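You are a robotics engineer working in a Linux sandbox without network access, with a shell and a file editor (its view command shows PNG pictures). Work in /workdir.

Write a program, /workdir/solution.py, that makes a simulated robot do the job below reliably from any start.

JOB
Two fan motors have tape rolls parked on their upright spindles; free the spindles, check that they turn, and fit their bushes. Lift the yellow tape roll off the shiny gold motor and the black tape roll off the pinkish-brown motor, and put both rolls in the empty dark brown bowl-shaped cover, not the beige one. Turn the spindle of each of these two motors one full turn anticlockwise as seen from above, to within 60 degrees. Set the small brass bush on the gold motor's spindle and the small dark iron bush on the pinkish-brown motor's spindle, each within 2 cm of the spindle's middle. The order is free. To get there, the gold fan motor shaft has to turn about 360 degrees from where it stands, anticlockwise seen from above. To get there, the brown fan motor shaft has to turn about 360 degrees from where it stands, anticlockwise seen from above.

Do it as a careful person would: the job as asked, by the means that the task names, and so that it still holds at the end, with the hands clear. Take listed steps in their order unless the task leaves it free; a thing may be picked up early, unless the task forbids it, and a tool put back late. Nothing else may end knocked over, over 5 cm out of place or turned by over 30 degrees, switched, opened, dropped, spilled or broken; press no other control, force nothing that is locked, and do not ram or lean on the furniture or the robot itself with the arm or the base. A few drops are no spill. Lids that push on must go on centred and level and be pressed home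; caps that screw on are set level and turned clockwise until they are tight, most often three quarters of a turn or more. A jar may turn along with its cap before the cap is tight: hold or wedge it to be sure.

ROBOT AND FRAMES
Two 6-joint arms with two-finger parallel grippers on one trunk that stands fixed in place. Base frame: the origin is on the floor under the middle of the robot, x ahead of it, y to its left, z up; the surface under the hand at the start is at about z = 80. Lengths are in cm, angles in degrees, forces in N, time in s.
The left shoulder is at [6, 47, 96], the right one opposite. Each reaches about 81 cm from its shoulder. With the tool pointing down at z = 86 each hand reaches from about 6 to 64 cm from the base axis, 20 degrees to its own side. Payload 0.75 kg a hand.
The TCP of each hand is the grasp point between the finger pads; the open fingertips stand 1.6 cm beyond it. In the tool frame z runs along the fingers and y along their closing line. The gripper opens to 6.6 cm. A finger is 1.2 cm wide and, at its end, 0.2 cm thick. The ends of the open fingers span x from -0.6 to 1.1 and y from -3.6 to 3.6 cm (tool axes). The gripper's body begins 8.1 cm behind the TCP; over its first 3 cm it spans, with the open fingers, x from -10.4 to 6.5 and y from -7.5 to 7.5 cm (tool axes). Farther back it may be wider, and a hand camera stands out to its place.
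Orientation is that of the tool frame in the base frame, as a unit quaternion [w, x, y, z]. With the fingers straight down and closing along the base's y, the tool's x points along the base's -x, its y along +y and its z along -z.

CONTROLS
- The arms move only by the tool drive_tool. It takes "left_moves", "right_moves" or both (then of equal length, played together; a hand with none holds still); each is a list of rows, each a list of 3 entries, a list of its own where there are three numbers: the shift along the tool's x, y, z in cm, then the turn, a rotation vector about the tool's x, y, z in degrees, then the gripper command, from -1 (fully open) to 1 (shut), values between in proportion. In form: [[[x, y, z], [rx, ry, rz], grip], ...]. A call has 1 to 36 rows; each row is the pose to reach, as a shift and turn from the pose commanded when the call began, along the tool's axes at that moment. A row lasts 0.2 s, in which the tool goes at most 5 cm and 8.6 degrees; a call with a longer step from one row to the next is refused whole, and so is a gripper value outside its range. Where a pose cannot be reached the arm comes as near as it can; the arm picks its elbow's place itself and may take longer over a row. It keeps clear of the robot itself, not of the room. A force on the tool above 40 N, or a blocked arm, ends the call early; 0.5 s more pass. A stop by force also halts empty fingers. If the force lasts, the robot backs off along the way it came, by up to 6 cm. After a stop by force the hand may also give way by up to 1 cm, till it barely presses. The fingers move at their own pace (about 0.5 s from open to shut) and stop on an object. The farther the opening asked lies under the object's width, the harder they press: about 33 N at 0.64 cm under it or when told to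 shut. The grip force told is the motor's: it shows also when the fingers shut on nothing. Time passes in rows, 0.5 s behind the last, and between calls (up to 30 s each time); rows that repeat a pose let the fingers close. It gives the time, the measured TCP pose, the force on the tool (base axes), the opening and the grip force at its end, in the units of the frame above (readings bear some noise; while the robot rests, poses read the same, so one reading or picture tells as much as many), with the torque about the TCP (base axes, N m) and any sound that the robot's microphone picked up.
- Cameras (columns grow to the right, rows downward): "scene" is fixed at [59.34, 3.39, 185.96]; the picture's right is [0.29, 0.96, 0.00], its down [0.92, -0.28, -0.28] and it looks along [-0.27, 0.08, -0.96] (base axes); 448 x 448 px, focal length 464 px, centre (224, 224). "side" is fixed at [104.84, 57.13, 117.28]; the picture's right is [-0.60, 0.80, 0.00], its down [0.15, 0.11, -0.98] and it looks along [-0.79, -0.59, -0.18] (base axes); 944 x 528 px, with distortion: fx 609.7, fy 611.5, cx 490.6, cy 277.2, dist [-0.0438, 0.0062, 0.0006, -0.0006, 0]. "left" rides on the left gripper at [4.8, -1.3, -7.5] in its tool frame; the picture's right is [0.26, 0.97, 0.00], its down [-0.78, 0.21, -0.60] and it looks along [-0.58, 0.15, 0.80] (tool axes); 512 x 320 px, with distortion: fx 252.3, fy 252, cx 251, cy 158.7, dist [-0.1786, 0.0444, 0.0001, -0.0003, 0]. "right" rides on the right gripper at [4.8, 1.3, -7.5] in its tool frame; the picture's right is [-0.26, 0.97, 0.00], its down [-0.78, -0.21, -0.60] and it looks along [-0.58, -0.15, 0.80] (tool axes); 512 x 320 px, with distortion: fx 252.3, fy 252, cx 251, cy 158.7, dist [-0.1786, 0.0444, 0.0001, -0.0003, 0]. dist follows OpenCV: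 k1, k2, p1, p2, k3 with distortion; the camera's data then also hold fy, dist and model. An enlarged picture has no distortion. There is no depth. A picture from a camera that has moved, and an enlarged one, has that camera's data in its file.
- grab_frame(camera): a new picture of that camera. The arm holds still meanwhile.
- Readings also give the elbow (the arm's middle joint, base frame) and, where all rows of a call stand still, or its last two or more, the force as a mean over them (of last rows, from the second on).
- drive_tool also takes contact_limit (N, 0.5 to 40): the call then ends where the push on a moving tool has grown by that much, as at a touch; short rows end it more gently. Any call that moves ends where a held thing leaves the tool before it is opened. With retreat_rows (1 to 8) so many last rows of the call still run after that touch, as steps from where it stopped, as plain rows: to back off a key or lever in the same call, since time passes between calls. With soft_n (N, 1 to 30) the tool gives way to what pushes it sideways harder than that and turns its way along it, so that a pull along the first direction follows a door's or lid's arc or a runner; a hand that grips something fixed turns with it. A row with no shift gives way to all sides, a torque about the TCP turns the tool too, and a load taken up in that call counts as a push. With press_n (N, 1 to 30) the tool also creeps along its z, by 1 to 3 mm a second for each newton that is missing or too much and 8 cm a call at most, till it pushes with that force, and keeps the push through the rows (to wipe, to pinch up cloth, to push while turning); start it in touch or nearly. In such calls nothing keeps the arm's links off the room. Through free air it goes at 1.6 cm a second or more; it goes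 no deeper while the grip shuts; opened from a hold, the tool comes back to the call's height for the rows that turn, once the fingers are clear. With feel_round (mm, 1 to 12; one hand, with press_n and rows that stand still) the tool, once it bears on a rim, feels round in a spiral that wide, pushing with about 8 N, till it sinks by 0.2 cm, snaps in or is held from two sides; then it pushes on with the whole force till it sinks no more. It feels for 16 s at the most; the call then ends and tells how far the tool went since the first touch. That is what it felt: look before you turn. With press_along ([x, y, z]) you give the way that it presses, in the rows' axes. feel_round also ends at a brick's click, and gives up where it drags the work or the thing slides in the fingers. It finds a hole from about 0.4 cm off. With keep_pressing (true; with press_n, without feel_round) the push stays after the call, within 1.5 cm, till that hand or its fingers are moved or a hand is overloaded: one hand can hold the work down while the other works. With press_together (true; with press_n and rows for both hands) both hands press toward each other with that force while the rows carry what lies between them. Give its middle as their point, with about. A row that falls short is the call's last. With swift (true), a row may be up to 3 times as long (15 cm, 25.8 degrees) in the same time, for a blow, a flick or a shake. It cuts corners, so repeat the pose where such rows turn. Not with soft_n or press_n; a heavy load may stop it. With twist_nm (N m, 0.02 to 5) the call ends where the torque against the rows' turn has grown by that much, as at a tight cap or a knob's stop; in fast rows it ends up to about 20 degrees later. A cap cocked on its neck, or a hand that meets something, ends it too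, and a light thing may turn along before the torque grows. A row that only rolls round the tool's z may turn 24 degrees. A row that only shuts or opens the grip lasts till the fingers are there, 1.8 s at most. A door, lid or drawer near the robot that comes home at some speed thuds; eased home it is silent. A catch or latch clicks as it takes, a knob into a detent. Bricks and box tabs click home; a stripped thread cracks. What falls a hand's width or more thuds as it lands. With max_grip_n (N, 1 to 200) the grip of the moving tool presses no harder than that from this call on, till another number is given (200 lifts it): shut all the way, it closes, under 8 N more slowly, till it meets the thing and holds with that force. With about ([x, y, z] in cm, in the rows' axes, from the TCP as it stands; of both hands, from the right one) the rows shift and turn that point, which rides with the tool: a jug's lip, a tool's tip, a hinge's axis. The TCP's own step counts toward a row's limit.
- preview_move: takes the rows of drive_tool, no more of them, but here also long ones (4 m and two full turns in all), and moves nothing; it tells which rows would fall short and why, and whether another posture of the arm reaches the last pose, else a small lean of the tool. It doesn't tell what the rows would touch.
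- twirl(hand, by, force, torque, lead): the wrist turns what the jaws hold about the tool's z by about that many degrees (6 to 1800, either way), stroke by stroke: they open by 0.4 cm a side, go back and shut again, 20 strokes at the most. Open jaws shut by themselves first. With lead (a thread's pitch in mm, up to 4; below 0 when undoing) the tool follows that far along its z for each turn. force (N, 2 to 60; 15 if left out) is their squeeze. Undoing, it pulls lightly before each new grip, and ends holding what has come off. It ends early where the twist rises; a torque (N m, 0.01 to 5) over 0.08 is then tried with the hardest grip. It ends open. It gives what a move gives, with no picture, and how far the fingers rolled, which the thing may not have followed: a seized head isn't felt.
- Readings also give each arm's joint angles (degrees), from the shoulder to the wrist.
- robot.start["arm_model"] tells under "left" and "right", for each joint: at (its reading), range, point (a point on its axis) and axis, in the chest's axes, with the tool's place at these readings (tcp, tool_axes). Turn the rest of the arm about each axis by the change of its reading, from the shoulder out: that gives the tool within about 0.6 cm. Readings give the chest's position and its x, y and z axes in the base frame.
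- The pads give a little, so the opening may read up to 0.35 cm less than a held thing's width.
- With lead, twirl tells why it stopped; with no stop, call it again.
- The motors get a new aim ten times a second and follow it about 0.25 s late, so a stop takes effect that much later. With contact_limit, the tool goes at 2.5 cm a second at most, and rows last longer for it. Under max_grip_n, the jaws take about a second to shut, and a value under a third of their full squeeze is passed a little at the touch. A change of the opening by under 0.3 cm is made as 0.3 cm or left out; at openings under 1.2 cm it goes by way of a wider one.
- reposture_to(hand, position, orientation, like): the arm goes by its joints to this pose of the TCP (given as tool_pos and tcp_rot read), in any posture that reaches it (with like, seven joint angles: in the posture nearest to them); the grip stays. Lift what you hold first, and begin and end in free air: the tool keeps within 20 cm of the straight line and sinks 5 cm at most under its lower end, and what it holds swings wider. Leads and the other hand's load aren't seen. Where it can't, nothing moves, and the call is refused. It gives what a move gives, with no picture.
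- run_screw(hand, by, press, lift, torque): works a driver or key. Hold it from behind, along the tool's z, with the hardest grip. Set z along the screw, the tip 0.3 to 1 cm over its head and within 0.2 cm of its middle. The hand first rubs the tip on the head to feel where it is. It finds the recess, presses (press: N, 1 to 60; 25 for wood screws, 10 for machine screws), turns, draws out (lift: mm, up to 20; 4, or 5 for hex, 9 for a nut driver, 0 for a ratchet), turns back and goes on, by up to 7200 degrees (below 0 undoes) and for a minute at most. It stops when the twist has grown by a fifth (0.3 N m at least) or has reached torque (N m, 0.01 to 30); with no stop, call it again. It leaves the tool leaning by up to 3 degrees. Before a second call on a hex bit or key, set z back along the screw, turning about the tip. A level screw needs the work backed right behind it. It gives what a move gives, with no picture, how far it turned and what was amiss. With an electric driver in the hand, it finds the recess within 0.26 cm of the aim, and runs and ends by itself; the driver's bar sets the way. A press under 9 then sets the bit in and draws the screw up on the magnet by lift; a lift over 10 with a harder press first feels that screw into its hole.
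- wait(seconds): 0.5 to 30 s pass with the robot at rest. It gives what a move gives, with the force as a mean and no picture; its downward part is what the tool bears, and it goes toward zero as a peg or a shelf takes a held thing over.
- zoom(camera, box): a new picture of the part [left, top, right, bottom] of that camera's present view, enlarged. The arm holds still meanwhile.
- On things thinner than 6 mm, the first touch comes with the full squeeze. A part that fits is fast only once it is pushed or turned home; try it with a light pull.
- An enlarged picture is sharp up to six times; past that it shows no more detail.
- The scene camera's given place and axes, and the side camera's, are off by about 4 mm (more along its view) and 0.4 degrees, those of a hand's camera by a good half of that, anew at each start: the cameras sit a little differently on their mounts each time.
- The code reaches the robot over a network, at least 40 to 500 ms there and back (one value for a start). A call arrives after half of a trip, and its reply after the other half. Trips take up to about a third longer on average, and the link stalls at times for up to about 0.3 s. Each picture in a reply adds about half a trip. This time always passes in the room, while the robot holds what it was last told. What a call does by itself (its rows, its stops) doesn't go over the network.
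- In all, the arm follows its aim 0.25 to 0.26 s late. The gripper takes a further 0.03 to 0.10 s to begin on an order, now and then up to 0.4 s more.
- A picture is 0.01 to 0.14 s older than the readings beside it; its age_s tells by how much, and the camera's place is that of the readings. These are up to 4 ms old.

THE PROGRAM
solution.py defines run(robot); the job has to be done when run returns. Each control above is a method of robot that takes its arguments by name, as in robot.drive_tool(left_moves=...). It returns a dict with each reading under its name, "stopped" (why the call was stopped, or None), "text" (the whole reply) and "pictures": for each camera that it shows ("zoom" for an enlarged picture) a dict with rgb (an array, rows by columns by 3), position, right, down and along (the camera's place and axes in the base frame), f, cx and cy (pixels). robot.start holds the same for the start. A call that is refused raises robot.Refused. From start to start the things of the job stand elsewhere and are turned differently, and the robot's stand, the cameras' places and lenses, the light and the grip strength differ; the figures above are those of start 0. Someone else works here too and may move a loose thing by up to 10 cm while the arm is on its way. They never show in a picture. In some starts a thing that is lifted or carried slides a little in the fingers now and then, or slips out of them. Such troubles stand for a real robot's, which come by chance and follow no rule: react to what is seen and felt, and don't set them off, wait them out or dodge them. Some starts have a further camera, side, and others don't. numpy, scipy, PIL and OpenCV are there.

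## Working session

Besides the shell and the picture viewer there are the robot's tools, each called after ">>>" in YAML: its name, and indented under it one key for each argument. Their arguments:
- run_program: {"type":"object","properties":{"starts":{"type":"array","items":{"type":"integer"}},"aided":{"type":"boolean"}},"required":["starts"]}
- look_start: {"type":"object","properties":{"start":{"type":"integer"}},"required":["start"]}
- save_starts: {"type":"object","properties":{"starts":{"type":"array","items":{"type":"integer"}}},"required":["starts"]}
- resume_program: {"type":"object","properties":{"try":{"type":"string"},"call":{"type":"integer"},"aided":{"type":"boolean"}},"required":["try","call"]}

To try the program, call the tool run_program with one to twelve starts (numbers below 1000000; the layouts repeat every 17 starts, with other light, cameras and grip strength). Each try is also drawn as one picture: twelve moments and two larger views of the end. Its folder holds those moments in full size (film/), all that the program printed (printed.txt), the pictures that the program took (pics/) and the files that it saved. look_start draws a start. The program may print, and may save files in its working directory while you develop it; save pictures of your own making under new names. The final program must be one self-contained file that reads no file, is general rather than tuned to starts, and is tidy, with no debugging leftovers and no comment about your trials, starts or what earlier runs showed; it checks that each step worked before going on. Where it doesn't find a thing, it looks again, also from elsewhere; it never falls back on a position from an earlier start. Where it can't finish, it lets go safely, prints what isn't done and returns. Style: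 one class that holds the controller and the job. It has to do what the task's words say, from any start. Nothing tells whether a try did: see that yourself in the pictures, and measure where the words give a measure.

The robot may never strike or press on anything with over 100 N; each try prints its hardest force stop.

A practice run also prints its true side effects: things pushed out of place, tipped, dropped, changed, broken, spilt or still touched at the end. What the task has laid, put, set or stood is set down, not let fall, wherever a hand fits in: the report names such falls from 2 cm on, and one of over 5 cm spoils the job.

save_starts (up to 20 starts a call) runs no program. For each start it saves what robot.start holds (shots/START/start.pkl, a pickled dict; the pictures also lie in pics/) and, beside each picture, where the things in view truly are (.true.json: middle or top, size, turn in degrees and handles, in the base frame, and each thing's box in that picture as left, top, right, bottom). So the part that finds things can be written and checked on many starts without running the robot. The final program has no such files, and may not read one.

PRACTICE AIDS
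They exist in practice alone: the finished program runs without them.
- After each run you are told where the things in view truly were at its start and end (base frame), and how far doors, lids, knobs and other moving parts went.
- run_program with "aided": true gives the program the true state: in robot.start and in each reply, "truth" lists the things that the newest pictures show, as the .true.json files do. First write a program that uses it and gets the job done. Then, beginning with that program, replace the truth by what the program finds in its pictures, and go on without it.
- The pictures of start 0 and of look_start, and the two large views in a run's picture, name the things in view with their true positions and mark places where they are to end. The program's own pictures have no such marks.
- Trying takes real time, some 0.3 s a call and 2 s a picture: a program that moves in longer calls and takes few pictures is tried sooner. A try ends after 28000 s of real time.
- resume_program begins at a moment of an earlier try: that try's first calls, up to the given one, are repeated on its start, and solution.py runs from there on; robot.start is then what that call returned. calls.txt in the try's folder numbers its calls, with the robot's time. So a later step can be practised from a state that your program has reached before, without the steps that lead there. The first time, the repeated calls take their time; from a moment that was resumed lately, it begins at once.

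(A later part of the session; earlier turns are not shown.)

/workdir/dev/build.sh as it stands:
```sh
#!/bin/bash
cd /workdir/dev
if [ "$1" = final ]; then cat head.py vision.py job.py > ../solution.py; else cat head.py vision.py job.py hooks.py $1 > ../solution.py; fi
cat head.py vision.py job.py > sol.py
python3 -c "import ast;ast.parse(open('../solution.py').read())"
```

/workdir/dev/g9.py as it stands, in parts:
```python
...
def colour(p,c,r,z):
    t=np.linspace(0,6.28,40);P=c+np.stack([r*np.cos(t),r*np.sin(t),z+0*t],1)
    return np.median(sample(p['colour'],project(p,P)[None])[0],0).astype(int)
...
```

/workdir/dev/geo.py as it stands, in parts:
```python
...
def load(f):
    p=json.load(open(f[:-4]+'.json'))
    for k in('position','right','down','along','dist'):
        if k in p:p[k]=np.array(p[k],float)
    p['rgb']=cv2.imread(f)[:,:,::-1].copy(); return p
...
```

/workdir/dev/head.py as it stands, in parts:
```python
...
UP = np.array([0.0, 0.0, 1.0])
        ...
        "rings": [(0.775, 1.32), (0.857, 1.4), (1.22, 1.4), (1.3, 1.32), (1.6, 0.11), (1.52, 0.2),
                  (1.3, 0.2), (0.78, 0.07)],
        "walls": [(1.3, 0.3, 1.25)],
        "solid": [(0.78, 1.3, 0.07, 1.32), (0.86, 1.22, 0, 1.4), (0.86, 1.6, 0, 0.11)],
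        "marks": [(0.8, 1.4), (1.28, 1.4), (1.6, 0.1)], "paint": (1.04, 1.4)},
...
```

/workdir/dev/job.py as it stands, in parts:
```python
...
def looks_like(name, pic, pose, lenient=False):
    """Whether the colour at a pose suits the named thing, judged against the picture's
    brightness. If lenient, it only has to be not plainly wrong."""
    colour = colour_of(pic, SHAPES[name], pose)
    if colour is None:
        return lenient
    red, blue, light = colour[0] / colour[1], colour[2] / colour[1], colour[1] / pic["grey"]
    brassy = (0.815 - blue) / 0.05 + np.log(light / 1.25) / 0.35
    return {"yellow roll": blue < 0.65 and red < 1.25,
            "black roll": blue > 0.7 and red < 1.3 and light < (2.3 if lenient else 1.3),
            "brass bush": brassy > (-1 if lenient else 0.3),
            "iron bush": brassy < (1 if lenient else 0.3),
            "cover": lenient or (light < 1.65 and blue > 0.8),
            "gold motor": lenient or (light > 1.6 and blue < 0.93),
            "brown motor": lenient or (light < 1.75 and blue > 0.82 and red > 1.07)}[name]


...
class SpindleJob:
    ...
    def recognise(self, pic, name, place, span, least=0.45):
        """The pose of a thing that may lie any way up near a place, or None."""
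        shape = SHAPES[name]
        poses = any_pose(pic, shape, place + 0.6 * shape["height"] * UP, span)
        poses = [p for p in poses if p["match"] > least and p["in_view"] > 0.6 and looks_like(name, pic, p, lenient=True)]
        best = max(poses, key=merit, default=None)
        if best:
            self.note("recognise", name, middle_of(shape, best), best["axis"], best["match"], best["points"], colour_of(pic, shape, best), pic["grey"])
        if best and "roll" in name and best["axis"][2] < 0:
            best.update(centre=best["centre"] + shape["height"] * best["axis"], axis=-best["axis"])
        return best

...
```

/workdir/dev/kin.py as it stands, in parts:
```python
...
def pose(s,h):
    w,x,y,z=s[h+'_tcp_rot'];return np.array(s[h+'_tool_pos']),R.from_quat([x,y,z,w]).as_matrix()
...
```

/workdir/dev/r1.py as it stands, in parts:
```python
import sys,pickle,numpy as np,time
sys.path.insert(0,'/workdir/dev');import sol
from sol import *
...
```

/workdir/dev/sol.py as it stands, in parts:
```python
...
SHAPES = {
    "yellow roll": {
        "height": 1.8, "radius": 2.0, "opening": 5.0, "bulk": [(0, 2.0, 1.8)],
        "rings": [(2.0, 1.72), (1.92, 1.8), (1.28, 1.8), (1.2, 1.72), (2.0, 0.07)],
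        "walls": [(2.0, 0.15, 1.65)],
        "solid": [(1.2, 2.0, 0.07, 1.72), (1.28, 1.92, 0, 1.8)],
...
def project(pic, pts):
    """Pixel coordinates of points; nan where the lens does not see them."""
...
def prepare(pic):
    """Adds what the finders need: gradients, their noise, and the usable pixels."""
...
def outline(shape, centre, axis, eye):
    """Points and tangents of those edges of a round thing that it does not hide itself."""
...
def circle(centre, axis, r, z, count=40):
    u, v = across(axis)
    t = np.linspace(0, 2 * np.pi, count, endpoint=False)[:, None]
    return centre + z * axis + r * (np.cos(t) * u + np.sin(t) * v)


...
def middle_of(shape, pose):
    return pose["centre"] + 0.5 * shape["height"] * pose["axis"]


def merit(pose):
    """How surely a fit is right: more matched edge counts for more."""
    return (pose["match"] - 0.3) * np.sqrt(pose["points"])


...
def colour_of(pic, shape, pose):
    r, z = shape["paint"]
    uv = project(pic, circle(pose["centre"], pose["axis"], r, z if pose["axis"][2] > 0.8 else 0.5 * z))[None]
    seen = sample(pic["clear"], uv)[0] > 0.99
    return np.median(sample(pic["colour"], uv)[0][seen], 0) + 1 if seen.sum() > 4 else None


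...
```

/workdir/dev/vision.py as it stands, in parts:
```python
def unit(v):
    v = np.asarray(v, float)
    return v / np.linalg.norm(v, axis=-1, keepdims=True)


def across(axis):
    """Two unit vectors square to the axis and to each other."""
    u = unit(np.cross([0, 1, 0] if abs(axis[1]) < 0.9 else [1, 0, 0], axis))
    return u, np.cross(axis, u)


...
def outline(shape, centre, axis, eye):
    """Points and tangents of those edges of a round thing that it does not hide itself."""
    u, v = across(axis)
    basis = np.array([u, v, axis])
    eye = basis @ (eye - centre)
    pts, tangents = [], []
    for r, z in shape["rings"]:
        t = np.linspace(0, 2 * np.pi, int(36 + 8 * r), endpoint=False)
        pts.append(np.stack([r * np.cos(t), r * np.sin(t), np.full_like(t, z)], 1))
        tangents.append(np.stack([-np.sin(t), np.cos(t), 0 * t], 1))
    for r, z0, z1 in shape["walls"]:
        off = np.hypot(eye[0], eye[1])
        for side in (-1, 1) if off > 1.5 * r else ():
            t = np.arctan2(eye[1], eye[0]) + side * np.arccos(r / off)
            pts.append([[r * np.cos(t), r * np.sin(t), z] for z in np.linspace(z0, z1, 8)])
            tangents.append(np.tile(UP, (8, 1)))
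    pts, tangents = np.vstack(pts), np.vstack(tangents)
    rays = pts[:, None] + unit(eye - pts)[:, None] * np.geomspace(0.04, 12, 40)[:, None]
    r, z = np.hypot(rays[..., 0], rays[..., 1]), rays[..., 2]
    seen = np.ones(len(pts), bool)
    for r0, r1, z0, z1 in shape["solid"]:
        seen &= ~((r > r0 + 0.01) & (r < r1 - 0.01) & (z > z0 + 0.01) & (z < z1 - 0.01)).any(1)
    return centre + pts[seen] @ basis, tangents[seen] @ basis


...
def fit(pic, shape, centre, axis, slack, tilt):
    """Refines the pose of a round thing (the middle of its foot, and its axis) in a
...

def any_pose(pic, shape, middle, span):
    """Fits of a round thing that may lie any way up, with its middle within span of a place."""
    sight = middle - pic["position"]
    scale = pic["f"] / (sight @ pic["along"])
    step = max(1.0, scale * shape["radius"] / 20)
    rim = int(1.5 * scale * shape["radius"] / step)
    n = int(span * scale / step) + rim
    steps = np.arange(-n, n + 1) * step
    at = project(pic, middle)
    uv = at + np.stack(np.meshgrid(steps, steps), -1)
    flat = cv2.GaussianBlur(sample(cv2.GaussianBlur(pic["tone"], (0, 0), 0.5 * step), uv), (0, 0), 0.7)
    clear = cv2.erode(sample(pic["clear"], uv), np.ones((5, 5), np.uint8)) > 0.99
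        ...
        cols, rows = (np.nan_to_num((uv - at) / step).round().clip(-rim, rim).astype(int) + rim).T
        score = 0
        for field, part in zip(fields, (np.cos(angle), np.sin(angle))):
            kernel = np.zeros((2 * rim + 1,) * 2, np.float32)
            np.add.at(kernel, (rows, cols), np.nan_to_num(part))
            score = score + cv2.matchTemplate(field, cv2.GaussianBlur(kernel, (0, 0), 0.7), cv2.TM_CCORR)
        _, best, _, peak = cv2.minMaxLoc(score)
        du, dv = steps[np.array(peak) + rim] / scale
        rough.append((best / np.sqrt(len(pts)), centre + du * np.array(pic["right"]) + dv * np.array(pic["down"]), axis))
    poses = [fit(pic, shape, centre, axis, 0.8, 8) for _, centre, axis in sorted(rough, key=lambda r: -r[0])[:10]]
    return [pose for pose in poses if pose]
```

```bash
cd /workdir && cat > /tmp/lib.py <<'E'
class Ed:
    def __init__(s,p): s.p=p; s.s=open(p).read()
    def rep(s,a,b,n=1):
        assert s.s.count(a)>=1,a
        assert n==0 or s.s.count(a)==n,(a,s.s.count(a))
        s.s=s.s.replace(a,b)
    def between(s,a,b,new):
        i=s.s.index(a);j=s.s.index(b,i);s.s=s.s[:i]+new+s.s[j:]
    def save(s): open(s.p,'w').write(s.s)
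E
cp /tmp/lib.py dev/edlib.py; cat > /tmp/ed.py <<'E'
import sys;sys.path.insert(0,'/workdir/dev');from edlib import Ed
h=Ed('dev/head.py')
h.rep('''(1.3, 0.2), (0.78, 0.07)],''','''(1.3, 0.2), (0.78, 0.07), (0.86, 0), (1.52, 0)],''')
h.rep('''(0.86, 1.6, 0, 0.11)],''','''(0.84, 1.55, -0.01, 0.11), (1.0, 1.6, 0.04, 0.11)],''') if 0 else None
h.save()
v=Ed('dev/vision.py')
v.rep('''    return centre + pts[seen] @ basis, tangents[seen] @ basis
''','''    seen = np.flatnonzero(seen)
    if abs(unit(eye)[2]) < 0.5:     # seen from the side, many circles fall on one line
        cells = (pts[seen] @ np.array(across(unit(eye))).T / 0.15).round()
        seen = seen[np.unique(cells, axis=0, return_index=True)[1]]
    return centre + pts[seen] @ basis, tangents[seen] @ basis
''')
v.rep('def any_pose(pic, shape, middle, span):','def any_pose(pic, shape, middle, span, suits):')
v.rep('''within span of a place."""
    sight = middle''','''within span of a place.
    suits tells which poses are worth fitting."""
    sight = middle''')
v.between('''        rough.append((best''','''    return [pose for pose in poses if pose]''','''        pose = {"centre": centre + du * np.array(pic["right"]) + dv * np.array(pic["down"]), "axis": axis}
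        if suits(pose):
            rough.append((best / np.sqrt(len(pts)), pose["centre"], axis))
    poses = [fit(pic, shape, centre, axis, 0.8, 8) for _, centre, axis in sorted(rough, key=lambda r: -r[0])[:14]]
''')
v.rep('return [pose for pose in poses if pose]','return [pose for pose in poses if pose and suits(pose)]')
v.save()
j=Ed('dev/job.py')
j.rep('''"yellow roll": blue < 0.65 and red < 1.25,''','''"yellow roll": red < 1.25 and (blue < 0.65 or colour[1] - colour[2] > 58),''')
j.rep('''"brass bush": brassy > (-1 if lenient else 0.3),''','''"brass bush": brassy > (-1 if lenient else 0.3) and red < 1.35 and blue > 0.55,''')
j.rep('''"iron bush": brassy < (1 if lenient else 0.3),''','''"iron bush": brassy < (1 if lenient else 0.3) and 0.96 < red < 1.4 and blue < 1.04,''')
j.rep('''place + 0.6 * shape["height"] * UP, span)
        poses = [p for p in poses if p["match"] > least and p["in_view"] > 0.6 and looks_like(name, pic, p, lenient=True)]
''','''place + 0.6 * shape["height"] * UP, span,
                         lambda pose: looks_like(name, pic, pose, lenient=True))
        poses = [p for p in poses if p["match"] > least and p["in_view"] > 0.6]
''')
j.save()
E
python3 /tmp/ed.py && dev/build.sh && python3 dev/r1.py
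```

```text
--- there scene
021_start19 51 yellow roll 90 good err 0.5 m 0.55 pts 127 tilt 89 [254.98 247.24 143.18]
021_start19 141 brass bush 0 good err 0.5 m 0.60 pts 329 tilt 0 [176.81 151.38 110.76]
021_start21 113 brass bush 78 BAD None
021_start21 466 iron bush 0 BAD None
fine 13 [0.65, 0.66, 0.67, 0.69, 0.7, 0.72, 0.73, 0.73]
--- there hand
/014_start5 133 black roll 180 good err 0.9 m 0.56 pts 257 tilt 6 [88.83 82.51 81.35]
/014_start8 133 brass bush 0 good err 0.8 m 0.55 pts 299 tilt 3 [209.22 186.08 132.56]
015_start10 163 black roll 5 good err 0.4 m 0.56 pts 244 tilt 7 [91.22 81.91 78.92]
019_start14 243 iron bush 180 BAD err 0.7 m 0.61 pts 222 tilt 158 [84.29 79.43 70.77]
021_start18 243 brass bush 6 good err 0.3 m 0.55 pts 304 tilt 4 [155.5  132.05  93.17]
021_start19 55 yellow roll 90 good err 0.4 m 0.56 pts 153 tilt 89 [228.47 213.52 117.95]
021_start20 401 iron bush 180 BAD None
021_start20 402 iron bush 180 BAD None
021_start21 469 iron bush 0 good err 0.9 m 0.58 pts 303 tilt 1 [83.74 77.07 67.4 ]
fine 38 [0.62, 0.62, 0.64, 0.64, 0.66, 0.67, 0.67, 0.67]
--- absent scene
021_start19 143 brass bush 0 BAD err 18.6 m 0.49 pts 115 tilt 81 [252.51 201.84 114.44]
021_start19 145 brass bush 0 BAD err 8.6 m 0.51 pts 118 tilt 91 [209.   182.25 155.67]
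021_start19 288 iron bush 0 BAD err 46.9 m 0.43 pts 87 tilt 75 [97.14 71.65 67.71]
021_start19 352 iron bush 0 BAD err 70.1 m 0.47 pts 85 tilt 95 [78.33 60.31 51.28]
021_start20 113 brass bush 180 BAD err 8.2 m 0.32 pts 86 tilt 73 [135.33 115.58  96.88]
021_start21 423 black roll 21 BAD err 23.9 m 0.33 pts 128 tilt 4 [149.69 115.86 108.06]
fine 34 []
--- absent hand
fine 0 []
```

```bash
cd /workdir && cat > /tmp/c.py <<'E'
import sys,pickle,numpy as np,cv2
sys.path.insert(0,'/workdir/dev');import sol
from sol import *
np.set_printoptions(precision=2,suppress=True,linewidth=200)
D=pickle.load(open('/tmp/rec.pkl','rb'));ims=[]
for o in D:
    if (o['run'],o['n']) not in (('021_start21',113),('019_start14',243)): continue
    pic=prepare(o['pic']);pic['clear']=np.unpackbits(o['clear'])[:pic['clear'].size].reshape(pic['clear'].shape).astype(np.float32)
    sh=SHAPES[o['name']]
    P=any_pose(pic,sh,o['place']+.84*UP,o['span'],lambda p:True)
    P=sorted(P,key=lambda p:-merit(p))
    for p in P[:8]: print(middle_of(sh,p)-o['true'],p['axis'],round(p['match'],2),p['points'],colour_of(pic,sh,p),looks_like(o['name'],pic,p,True))
    for p in P[:3]:
        im=pic['rgb'][:,:,::-1].copy();c=project(pic,middle_of(sh,P[0])).astype(int)
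        im=cv2.resize(im,None,fx=3,fy=3,interpolation=cv2.INTER_CUBIC)
        for u in project(pic,outline(sh,p['centre'],p['axis'],pic['position'])[0])*3: cv2.circle(im,(int(u[0]),int(u[1])),1,(0,255,0),-1)
        ims.append(np.pad(im,((300,300),(300,300),(0,0)))[c[1]*3+80:c[1]*3+520,c[0]*3+80:c[0]*3+520])
cv2.imwrite('/tmp/a.png',np.vstack([np.hstack(ims[:3]),np.hstack(ims[3:])]))
E
python3 /tmp/c.py
```

```text
[ 0.04  0.82 -0.38] [ 0.26  0.27 -0.93] 0.61 222 [84.29 79.43 70.77] True
[-0.17  0.56 -0.13] [-0.   -0.08 -1.  ] 0.62 189 [84.79 79.7  71.17] True
[-0.17  0.56 -0.14] [ 0.   -0.08 -1.  ] 0.62 189 [84.79 79.75 71.15] True
[-0.16  0.58 -0.18] [-0.   -0.07 -1.  ] 0.62 189 [84.78 80.   71.37] True
[-0.19  0.56 -0.11] [-0.02 -0.07 -1.  ] 0.61 190 [84.67 79.78 71.03] True
[-0.16  0.54 -0.11] [ 0.03 -0.11 -0.99] 0.6 192 [84.79 80.1  71.23] True
[ 0.14  0.99 -0.31] [ 0.41  0.5  -0.76] 0.56 190 [83.29 78.31 69.74] True
[ 0.17  0.97 -0.36] [ 0.43  0.46 -0.78] 0.56 188 [83.48 78.59 69.94] True
[ 0.21  2.75 -1.97] [0.1  0.93 0.35] 0.48 77 [46.39 36.76 34.98] False
[-0.08  2.33 -0.58] [-0.04 -0.94 -0.34] 0.28 108 [42.89 33.91 32.17] False
[ 0.01  1.1  -2.01] [-0.25  0.56 -0.79] 0.21 194 [122.11  95.91  69.25] True
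[ 0.4   0.63 -1.23] [ 0.02  0.22 -0.98] 0.21 216 [95.1  71.12 54.16] True
[ 0.33  0.75 -1.46] [ 0.29 -0.1  -0.95] 0.2 211 [125.72  96.86  67.42] True
[ 0.28  0.87 -2.  ] [ 0.13  0.31 -0.94] 0.2 193 [98.99 72.09 49.74] False
[ 0.45  0.32 -0.71] [ 0.03  0.03 -1.  ] 0.18 194 [94.45 70.42 48.87] True
[ 0.33  0.61 -0.74] [ 0.17 -0.37  0.91] 0.2 333 [111.3   86.    57.25] True
```

View /tmp/a.png

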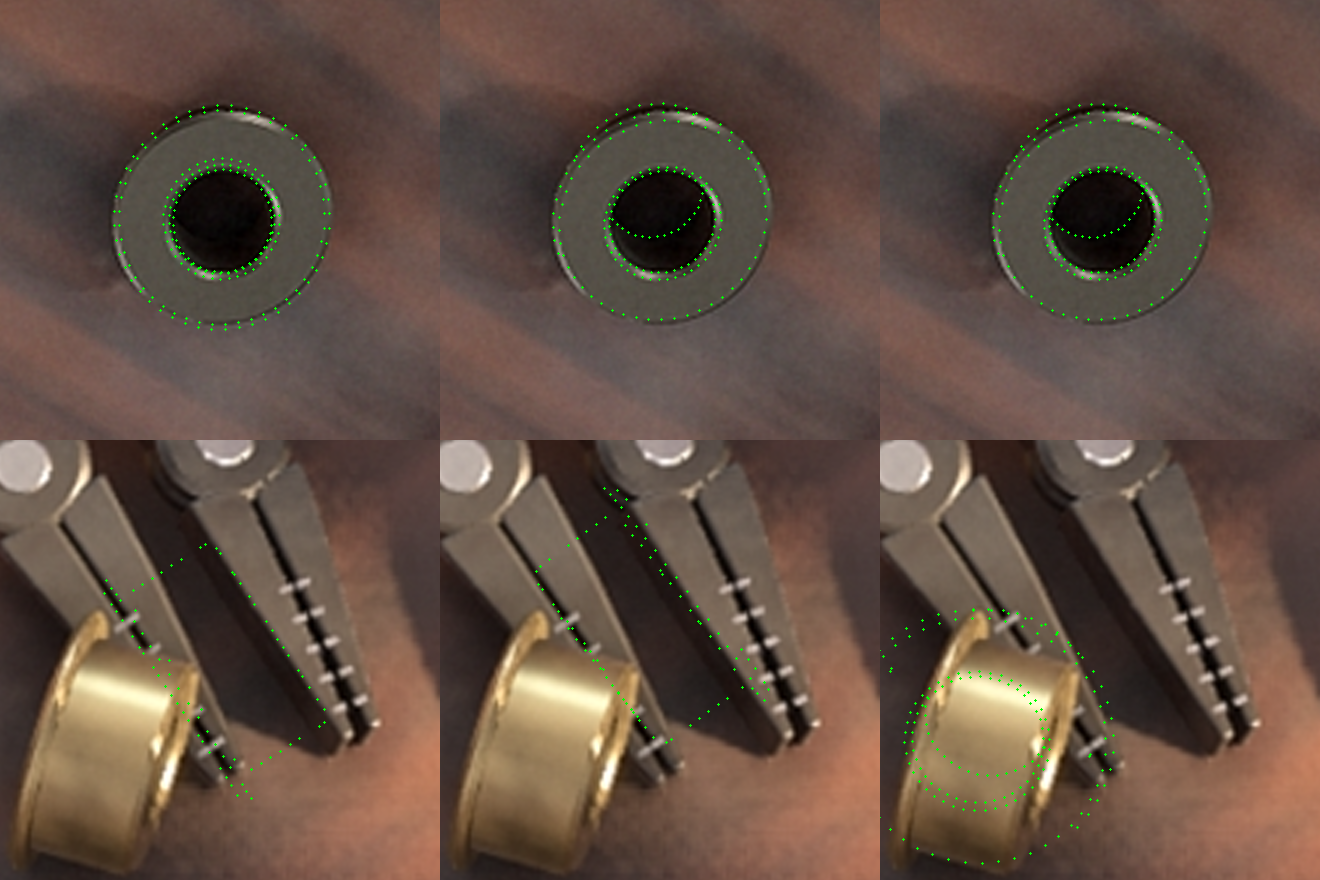

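```bash
cd /workdir; wc -l dev/head.py dev/vision.py dev/job.py dev/hooks.py; cat dev/head.py; cat dev/build.sh; cat dev/hooks.py
```

```text
   97 dev/head.py
  225 dev/vision.py
  914 dev/job.py
   39 dev/hooks.py
 1275 total
"""Frees two fan motor spindles, turns each once round and fits their bushes.

Everything in the job is round, so each thing is described by its circular edges and found by
fitting those to a picture. The fixed camera says roughly where things are. The hand cameras,
calibrated on their own fingers, then give each pose in the frame that the arm reads, so the
arm's own errors drop out. Lengths are in cm, angles in degrees.
"""
import cv2
import numpy as np
from scipy.spatial.transform import Rotation

UP = np.array([0.0, 0.0, 1.0])
BENCH = 80.0
STAND_FRONT, STAND_TOP = 18.5, 82.5
HALVES = np.array([[38.0, -14.0, BENCH], [38.0, 24.0, BENCH]])
TRIES = 6

# A shape is given about its own axis: edge circles (r, z), straight sides (r, z0, z1), the
# material that can hide them (r0, r1, z0, z1), the circles to search for, and circles on which
# its colour is read.
SHAPES = {
    "yellow roll": {
        "height": 1.8, "radius": 2.0, "opening": 5.0, "bulk": [(0, 2.0, 1.8)],
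        "rings": [(2.0, 1.72), (1.92, 1.8), (1.28, 1.8), (1.2, 1.72), (2.0, 0.07)],
        "walls": [(2.0, 0.15, 1.65)],
        "solid": [(1.2, 2.0, 0.07, 1.72), (1.28, 1.92, 0, 1.8)],
        "marks": [(2.0, 1.8), (1.2, 1.8)], "paint": (1.6, 1.8)},
    "black roll": {
        "height": 1.8, "radius": 3.0, "opening": 6.6, "bulk": [(0, 3.0, 1.8)],
        "rings": [(3.0, 1.72), (2.92, 1.8), (1.7, 1.77), (1.61, 1.7), (3.0, 0.06)],
        "walls": [(3.0, 0.15, 1.65)],
        "solid": [(1.61, 3.0, 0.06, 1.7), (1.72, 2.92, 0, 1.78)],
        "marks": [(3.0, 1.8), (1.62, 1.8)], "paint": (2.3, 1.8)},
    "brass bush": {
        "height": 1.4, "radius": 1.6, "opening": 4.2, "bulk": [(0, 1.6, 1.4)],
        "rings": [(0.775, 1.32), (0.857, 1.4), (1.22, 1.4), (1.3, 1.32), (1.6, 0.11), (1.52, 0.2),
                  (1.3, 0.2), (0.78, 0.07), (0.86, 0), (1.52, 0)],
        "walls": [(1.3, 0.3, 1.25)],
        "solid": [(0.78, 1.3, 0.07, 1.32), (0.86, 1.22, 0, 1.4), (0.86, 1.6, 0, 0.11)],
        "marks": [(0.8, 1.4), (1.28, 1.4), (1.6, 0.1)], "paint": (1.04, 1.4)},
    "cover": {
        "height": 4.5, "radius": 7.0, "bulk": [(5.7, 7.0, 4.5), (0, 7.0, 0.6)],
        "rings": [(5.85, 4.29), (7.0, 4.33), (6.84, 4.5), (2.09, 1.55), (1.76, 1.52)],
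        "walls": [],
        "solid": [(5.87, 6.2, 1.5, 4.25), (5.87, 6.95, 4.0, 4.25), (1.78, 2.08, 0, 1.5)],
        "marks": [(5.85, 4.3), (6.95, 4.3), (2.09, 1.55), (1.76, 1.55)], "paint": (6.3, 4.3)},
    "gold motor": {
        "height": 3.0, "radius": 8.6, "level": 6.4,
        "bulk": [(0, 0.8, 3.0), (0, 2.5, 0), (0, 5.5, -0.8), (0, 7.4, -1.6), (0, 8.6, -3.2)],
        "rings": [(0.438, 3.0), (0.678, 3.0), (1.235, 0.1), (0.86, 0.08), (2.015, -0.06), (2.39, -0.57),
                  (8.6, -3.5), (7.48, -3.05)],
        "walls": [(0.75, 0.3, 2.8)],
        "solid": [(0, 0.75, 0, 2.92), (0, 2, -1, -0.08), (0, 5, -3, -0.9), (0, 6.7, -3, -1.6),
                  (0, 7.2, -3.4, -2.3), (0, 8.5, -3.8, -3.4)],
        "marks": [(8.6, -3.4), (7.3, -2.8)], "paint": (4.5, -0.9)},
    "brown motor": {
        "height": 2.0, "radius": 9.5, "level": 8.4,
        "bulk": [(0, 0.8, 2.0), (0, 2.5, 0), (0, 6.0, -0.9), (0, 8.2, -2.1), (0, 9.5, -4.7)],
        "rings": [(0.442, 2.0), (0.684, 2.0), (1.235, 0.06), (0.87, 0.12), (2.01, -0.06), (2.39, -0.6),
                  (9.5, -4.9), (8.24, -4.42)],
        "walls": [(0.75, 0.3, 1.8)],
        "solid": [(0, 0.75, 0, 1.92), (0, 2, -1, -0.08), (0, 5.3, -4, -1.1), (0, 7.4, -4, -2.1),
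                  (0, 8.0, -4.8, -3.0), (0, 9.4, -5.3, -4.9)],
        "marks": [(9.5, -4.86), (8.1, -4.0)], "paint": (4.5, -0.9)},
}
SHAPES["iron bush"] = SHAPES["brass bush"]

# The gripper, in the tool frame with the jaws shut (for the finger on the +y side).
TIP = np.array([0.3, 0.0, 1.65])
FINGER_EDGES = np.array([[[-0.19, 0.0, 1.59], [0.81, 0.035, 1.71]],
                         [[-0.19, 0.0, 1.59], [-2.03, 0.51, -3.5]],
                         [[0.81, 0.035, 1.71], [1.7, 2.28, -3.0]]])
FINGER_ROOT = np.array([[-2.9, 0.75, -6.0], [2.6, 0.75, -6.0], [2.3, 3.7, -6.0], [-2.0, 3.7, -6.0]])
GRIPPER_BODY = np.array([[x, y, -8.1] for x in np.linspace(-10.4, 6.5, 7) for y in np.linspace(-7.5, 7.5, 7)]
                        + [[x, y, -6.5] for x in (3.5, 6.5) for y in (-3, 0, 3)])
FULL_OPENING = 6.6

# The arm: the wrist's distance behind the TCP, how far it may go from the shoulder with ease,
# and the greatest lean of the tool.
WRIST = 20.0
EASY_REACH, FULL_REACH = 56.0, 59.6
MOST_LEAN = 36
TURNING_LEANS = range(-30, 43, 6)
CRAMPED = 14

# The six joints among the readings and those of them that work in the arm's upright plane; the
# middle and half width of the band in which friction lets each trail its command (first
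# guesses); and the least move worth asking of each.
JOINTS = [0, 1, 3, 4, 5, 6]
PITCHING = np.array([False, True, True, False, True, False])
LAG = np.array([[0.0, -0.55, -0.05, 0.0, 0.0, 0.0], [0.13, 1.2, 0.43, 0.22, 0.22, 0.2]])
LEAST = np.array([0.02, 0.1, 0.05, 0.05, 0.05, 0.1])

# A bush meets its spindle this far short of the middle and tilted by so much.
HOOK = 0.3
HOOK_TILT = 10.0

#!/bin/bash
cd /workdir/dev
if [ "$1" = final ]; then cat head.py vision.py job.py > ../solution.py; else cat head.py vision.py job.py hooks.py $1 > ../solution.py; fi
cat head.py vision.py job.py > sol.py
python3 -c "import ast;ast.parse(open('../solution.py').read())"


import pickle as _pk
_LOG = []
_NOTES = open('notes.txt', 'w')
def _fmt(t):
    if isinstance(t, np.ndarray): return '['+' '.join('%.2f' % x if abs(x)<100 else '%.0f' % x for x in t.ravel())+']'
    if isinstance(t, float): return '%.2f' % t
    return str(t)
def _note(self, *things):
    print('[%d %.0fs]' % (self._n, self.now['time']), *map(_fmt, things), file=_NOTES, flush=True)
SpindleJob.note = _note
SpindleJob._n = 0
_call = SpindleJob.call
_T = {}
def _c(self, control, **args):
    r = _call(self, control, **args); self._n += 1
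    for t in r.get('truth', []): _T[t['name']] = t
    if r.get('stopped'): self.note('STOP', r['stopped'])
    if control not in ('zoom', 'grab_frame'):
        _LOG.append(dict(kind='move', n=self._n, control=control, args=args, lag={h: v.copy() for h, v in self.lag.items()}, st={k: v for k, v in r.items() if k not in ('pictures', 'truth')}, T={t['name']: t for t in r.get('truth', [])}))
    return r
SpindleJob.call = _c
_picture = SpindleJob.picture
def _p(self, camera, *a, **k):
    pic = _picture(self, camera, *a, **k); pic['n'] = self._n; pic['camera'] = camera
    _LOG.append(dict(kind='pic', n=self._n, camera=camera, pic={k: v for k, v in pic.items() if k not in ('colour', 'tone', 'gx', 'gy', 'clear')}, T=dict(_T), opening=self.opening(camera) if camera in self.SIDES else None))
    return pic
SpindleJob.picture = _p
_fit = fit
def fit(pic, shape, centre, axis, slack, tilt):
    r = _fit(pic, shape, centre, axis, slack, tilt)
    _LOG.append(dict(kind='fit', n=pic.get('n'), shape=shape, guess=(centre, axis, slack, tilt), result=None if r is None else dict(r), clear=np.packbits(pic['clear'] > 0.5)))
    return r
SpindleJob.trails = lambda self, hand, way, trail, angles: _LOG.append(dict(kind='trail', n=self._n, hand=hand, way=way, trail=trail, angles=angles))
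def run(robot):
    job = SpindleJob(robot)
    try: job.run()
    finally: _pk.dump(_LOG, open('log.pkl', 'wb'))
```

```bash
cd /workdir; cat dev/vision.py
```

```text
def unit(v):
    v = np.asarray(v, float)
    return v / np.linalg.norm(v, axis=-1, keepdims=True)


def across(axis):
    """Two unit vectors square to the axis and to each other."""
    u = unit(np.cross([0, 1, 0] if abs(axis[1]) < 0.9 else [1, 0, 0], axis))
    return u, np.cross(axis, u)


def project(pic, pts):
    """Pixel coordinates of points; nan where the lens does not see them."""
    d = np.asarray(pts, float) - pic["position"]
    depth = d @ pic["along"]
    depth = np.where(depth > 0.5, depth, np.nan)
    x, y = d @ pic["right"] / depth, d @ pic["down"] / depth
    if "dist" in pic:
        k1, k2, p1, p2, k3 = pic["dist"]
        r2 = x * x + y * y
        s = np.where(r2 < 4, 1 + r2 * (k1 + r2 * (k2 + r2 * k3)), np.nan)
        x, y = (x * s + 2 * p1 * x * y + p2 * (r2 + 2 * x * x),
                y * s + 2 * p2 * x * y + p1 * (r2 + 2 * y * y))
    return np.stack([pic["cx"] + pic["f"] * x, pic["cy"] + pic.get("fy", pic["f"]) * y], -1)


def sample(image, uv):
    """Image values at a 2-d array of pixel coordinates; zero outside."""
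    where = np.nan_to_num(uv - 0.5, nan=-99).clip(-99, 9999).astype(np.float32)
    return cv2.remap(image, where, None, cv2.INTER_LINEAR)


def prepare(pic):
    """Adds what the finders need: gradients, their noise, and the usable pixels."""
    pic = dict(pic)
    pic["colour"] = np.asarray(pic["rgb"], np.float32)
    pic["tone"] = np.sqrt(pic["colour"] + 12)
    soft = cv2.GaussianBlur(pic["tone"], (0, 0), 1.0)
    pic["gx"], pic["gy"] = cv2.Sobel(soft, -1, 1, 0) / 8, cv2.Sobel(soft, -1, 0, 1) / 8
    pic["noise"] = max(0.02, float(np.percentile(np.linalg.norm(pic["gx"], axis=2), 40)))
    pic["clear"] = np.zeros(soft.shape[:2], np.float32)
    pic["clear"][2:-2, 2:-2] = 1
    return pic


def outline(shape, centre, axis, eye):
    """Points and tangents of those edges of a round thing that it does not hide itself."""
    u, v = across(axis)
    basis = np.array([u, v, axis])
    eye = basis @ (eye - centre)
    pts, tangents = [], []
    for r, z in shape["rings"]:
        t = np.linspace(0, 2 * np.pi, int(36 + 8 * r), endpoint=False)
        pts.append(np.stack([r * np.cos(t), r * np.sin(t), np.full_like(t, z)], 1))
        tangents.append(np.stack([-np.sin(t), np.cos(t), 0 * t], 1))
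    for r, z0, z1 in shape["walls"]:
        off = np.hypot(eye[0], eye[1])
        for side in (-1, 1) if off > 1.5 * r else ():
            t = np.arctan2(eye[1], eye[0]) + side * np.arccos(r / off)
            pts.append([[r * np.cos(t), r * np.sin(t), z] for z in np.linspace(z0, z1, 8)])
            tangents.append(np.tile(UP, (8, 1)))
    pts, tangents = np.vstack(pts), np.vstack(tangents)
    rays = pts[:, None] + unit(eye - pts)[:, None] * np.geomspace(0.04, 12, 40)[:, None]
    r, z = np.hypot(rays[..., 0], rays[..., 1]), rays[..., 2]
    seen = np.ones(len(pts), bool)
    for r0, r1, z0, z1 in shape["solid"]:
        seen &= ~((r > r0 + 0.01) & (r < r1 - 0.01) & (z > z0 + 0.01) & (z < z1 - 0.01)).any(1)
    seen = np.flatnonzero(seen)
    if abs(unit(eye)[2]) < 0.5:     # seen from the side, many circles fall on one line
        cells = (pts[seen] @ np.array(across(unit(eye))).T / 0.15).round()
        seen = seen[np.unique(cells, axis=0, return_index=True)[1]]
    return centre + pts[seen] @ basis, tangents[seen] @ basis


def nearby_edges(pic, pts, tangents, centre, reach):
    """For each model point in view: how a shift and a turn about centre move it across
    its edge (pixels), and the offsets and strengths of the picture's edges near it."""
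    uv = project(pic, pts)
    keep = sample(pic["clear"], uv[None])[0] > 0.99
    if keep.sum() < 12:
        return None
    pts, uv = pts[keep], uv[keep]
    along = unit(project(pic, pts + 0.01 * tangents[keep]) - uv)
    normal = np.stack([along[:, 1], -along[:, 0]], 1)
    shift = np.stack([((project(pic, pts + 0.01 * e) - uv) * normal).sum(1) / 0.01 for e in np.eye(3)], 1)
    jacobian = np.hstack([shift, np.cross(pts - centre, shift)])
    steps = np.arange(-np.ceil(reach), np.ceil(reach) + 0.1, 0.5)
    line = uv[:, None] + normal[:, None] * steps[:, None]
    gx, gy = (sum(sample(pic[g], line + k * along[:, None]) for k in (-1.5, 0, 1.5)) / 3 for g in ("gx", "gy"))
    nx, ny = normal[:, 0, None, None], normal[:, 1, None, None]
    square = np.linalg.norm(gx * nx + gy * ny, axis=2)
    askew = np.linalg.norm(gy * nx - gx * ny, axis=2)[:, 1:-1]
    before, here, after = square[:, :-2], square[:, 1:-1], square[:, 2:]
    peak = (here > before) & (here >= after) & (sample(pic["clear"], line)[:, 1:-1] > 0.99)
    strength = np.maximum(here - 2 * askew, 0) ** 2
    weight = peak * strength / (strength + (3 * pic["noise"]) ** 2)
    offset = steps[1:-1] + 0.25 * (before - after) / np.minimum(before - 2 * here + after, -1e-9)
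    best = np.argsort(-weight, axis=1)[:, :8]
    return jacobian, np.take_along_axis(offset, best, 1), np.take_along_axis(weight, best, 1)


def best_motion(edges, mean, spread, seeds, window):
    """The small motion that lays the model on the edges best, from each of the seeds,
    held by a prior (mean, spread). Gives it and the share of the model that is matched."""
    jacobian, offset, weight = edges
    stiffness = np.diag(1 / spread ** 2)
    worth = 60 / len(offset)
    motion = seeds
    for width in np.r_[np.geomspace(max(window, 1.2), 1.0, 8), 1.0, 1.0, 1.0]:
        miss = offset - (motion @ jacobian.T)[..., None]
        like = weight * np.exp(-0.5 * (miss / width) ** 2)
        total = like.sum(2)
        trust = worth * total / (total + 0.15) / width ** 2
        aim = (like * offset).sum(2) / (total + 1e-9)
        weighted = jacobian.T * trust[:, None]
        motion = np.linalg.solve(weighted @ jacobian + stiffness,
                                 weighted @ aim[..., None] + (stiffness @ mean)[:, None])[..., 0]
    share = like.max(2).mean(1)
    best = np.argmax(share - 0.005 * (((motion - mean) / spread) ** 2).sum(1))
    return motion[best], float(share[best])


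def fit(pic, shape, centre, axis, slack, tilt):
    """Refines the pose of a round thing (the middle of its foot, and its axis) in a
    picture. slack (cm) and tilt (degrees) say how far off the given pose may be."""
    grip = centre + shape["height"] * axis
    spread = np.r_[[max(2 * slack, 0.5)] * 3, [np.radians(tilt)] * 3]
    gone = np.zeros(6)
    random = np.random.default_rng(0)
    for scatter in (1.0, 0.4, 0.15):
        sight = grip - pic["position"]
        scale = pic["f"] / np.linalg.norm(sight)
        doubt = scatter * scale * (0.5 * slack + 0.4 * np.radians(tilt) * shape["height"])
        pts, tangents = outline(shape, grip - shape["height"] * axis, axis, pic["position"])
        edges = nearby_edges(pic, pts, tangents, grip, 3 * doubt + 5)
        if edges is None:
            return None
        seeds = random.normal(size=(24, 6)) * scatter * np.r_[[0.3 * slack] * 3, spread[3:] * 0.7]
        seeds[:, :3] += random.normal(size=(24, 1)) * scatter * slack * unit(sight)
        seeds[0] = 0
        motion, share = best_motion(edges, -gone, spread, seeds, 0.5 * doubt)
        gone += motion
        grip, axis = grip + motion[:3], Rotation.from_rotvec(motion[3:]).apply(axis)
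    return {"centre": grip - shape["height"] * axis, "axis": axis, "match": share,
            "in_view": len(edges[0]) / len(pts), "points": len(edges[0])}


def candidates(pic, shape, middle, span, count):
    """The likeliest places of an upright round thing whose foot is level with middle and
    within span of it, best first: its main rings are sought in views from straight above."""
    pixel = np.linalg.norm(middle - pic["position"]) / pic["f"]
    radii = [r for r, _ in shape["marks"]]
    cell = max(0.7 * pixel, min(min(radii) / 8, 0.3), max(radii) / 45)
    rim = int(max(radii) / cell) + 4
    n = int(span / cell) + rim
    steps = np.arange(-n, n + 1) * cell
    grid = np.stack(np.meshgrid(middle[0] + steps, middle[1] + steps, middle[2]), -1)[:, :, 0]
    kx, ky = np.meshgrid(steps[n - rim:n + rim + 1], steps[n - rim:n + rim + 1])
    angle = 2 * np.arctan2(ky, kx)
    tone = cv2.GaussianBlur(pic["tone"], (0, 0), max(0.5, 0.5 * cell / pixel))
    score = 0
    for z in {z for _, z in shape["marks"]}:
        uv = project(pic, grid + z * UP)
        flat = cv2.GaussianBlur(sample(tone, uv), (0, 0), 0.7)
        clear = cv2.erode(sample(pic["clear"], uv), np.ones((5, 5), np.uint8)) > 0.99
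        gx, gy = cv2.Sobel(flat, -1, 1, 0) / 8, cv2.Sobel(flat, -1, 0, 1) / 8
        power = (gx * gx + gy * gy).sum(2)
        if not clear.any():
            return []
        norm = clear / (power + 4 * np.median(power[clear]) + 1e-4)
        kernel = 0
        for r in (r for r, level in shape["marks"] if level == z):
            ring = np.exp(-0.5 * ((np.hypot(kx, ky) - r) / cell) ** 2)
            kernel = kernel + ring / ring.sum() / len(radii)
        score = score + cv2.filter2D((gx * gx - gy * gy).sum(2) * norm, -1, kernel * np.cos(angle))
        score = score + cv2.filter2D((2 * gx * gy).sum(2) * norm, -1, kernel * np.sin(angle))
    score = score[rim:-rim, rim:-rim].astype(np.float32)
    peaks = np.argwhere((score >= cv2.dilate(score, np.ones((9, 9), np.uint8))) & (score > 0.05))
    peaks = sorted(peaks, key=lambda p: -score[p[0], p[1]])[:count]
    return [(grid[i + rim, j + rim], float(score[i, j])) for i, j in peaks]


def any_pose(pic, shape, middle, span, suits):
    """Fits of a round thing that may lie any way up, with its middle within span of a place.
    suits tells which poses are worth fitting."""
    sight = middle - pic["position"]
    scale = pic["f"] / (sight @ pic["along"])
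    step = max(1.0, scale * shape["radius"] / 20)
    rim = int(1.5 * scale * shape["radius"] / step)
    n = int(span * scale / step) + rim
    steps = np.arange(-n, n + 1) * step
    at = project(pic, middle)
    uv = at + np.stack(np.meshgrid(steps, steps), -1)
    flat = cv2.GaussianBlur(sample(cv2.GaussianBlur(pic["tone"], (0, 0), 0.5 * step), uv), (0, 0), 0.7)
    clear = cv2.erode(sample(pic["clear"], uv), np.ones((5, 5), np.uint8)) > 0.99
    if not clear.any():
        return []
    gx, gy = cv2.Sobel(flat, -1, 1, 0) / 8, cv2.Sobel(flat, -1, 0, 1) / 8
    power = (gx * gx + gy * gy).sum(2)
    norm = clear / (power + 4 * np.median(power[clear]) + 1e-4)
    fields = np.float32((gx * gx - gy * gy).sum(2) * norm), np.float32((2 * gx * gy).sum(2) * norm)
    k = np.arange(120) + 0.5
    slant, turn = np.arccos(1 - k / 60), 2.39996 * k
    axes = np.stack([np.sin(slant) * np.cos(turn), np.sin(slant) * np.sin(turn), np.cos(slant)], 1)
    rough = []
    for axis in np.vstack([UP, -UP, axes]):
        centre = middle - 0.5 * shape["height"] * axis
        pts, tangents = outline(shape, centre, axis, pic["position"])
        uv = project(pic, pts)
        along = project(pic, pts + 0.01 * tangents) - uv
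        angle = 2 * np.arctan2(along[:, 0], -along[:, 1])
        cols, rows = (np.nan_to_num((uv - at) / step).round().clip(-rim, rim).astype(int) + rim).T
        score = 0
        for field, part in zip(fields, (np.cos(angle), np.sin(angle))):
            kernel = np.zeros((2 * rim + 1,) * 2, np.float32)
            np.add.at(kernel, (rows, cols), np.nan_to_num(part))
            score = score + cv2.matchTemplate(field, cv2.GaussianBlur(kernel, (0, 0), 0.7), cv2.TM_CCORR)
        _, best, _, peak = cv2.minMaxLoc(score)
        du, dv = steps[np.array(peak) + rim] / scale
        pose = {"centre": centre + du * np.array(pic["right"]) + dv * np.array(pic["down"]), "axis": axis}
        if suits(pose):
            rough.append((best / np.sqrt(len(pts)), pose["centre"], axis))
    poses = [fit(pic, shape, centre, axis, 0.8, 8) for _, centre, axis in sorted(rough, key=lambda r: -r[0])[:14]]
    return [pose for pose in poses if pose and suits(pose)]
```

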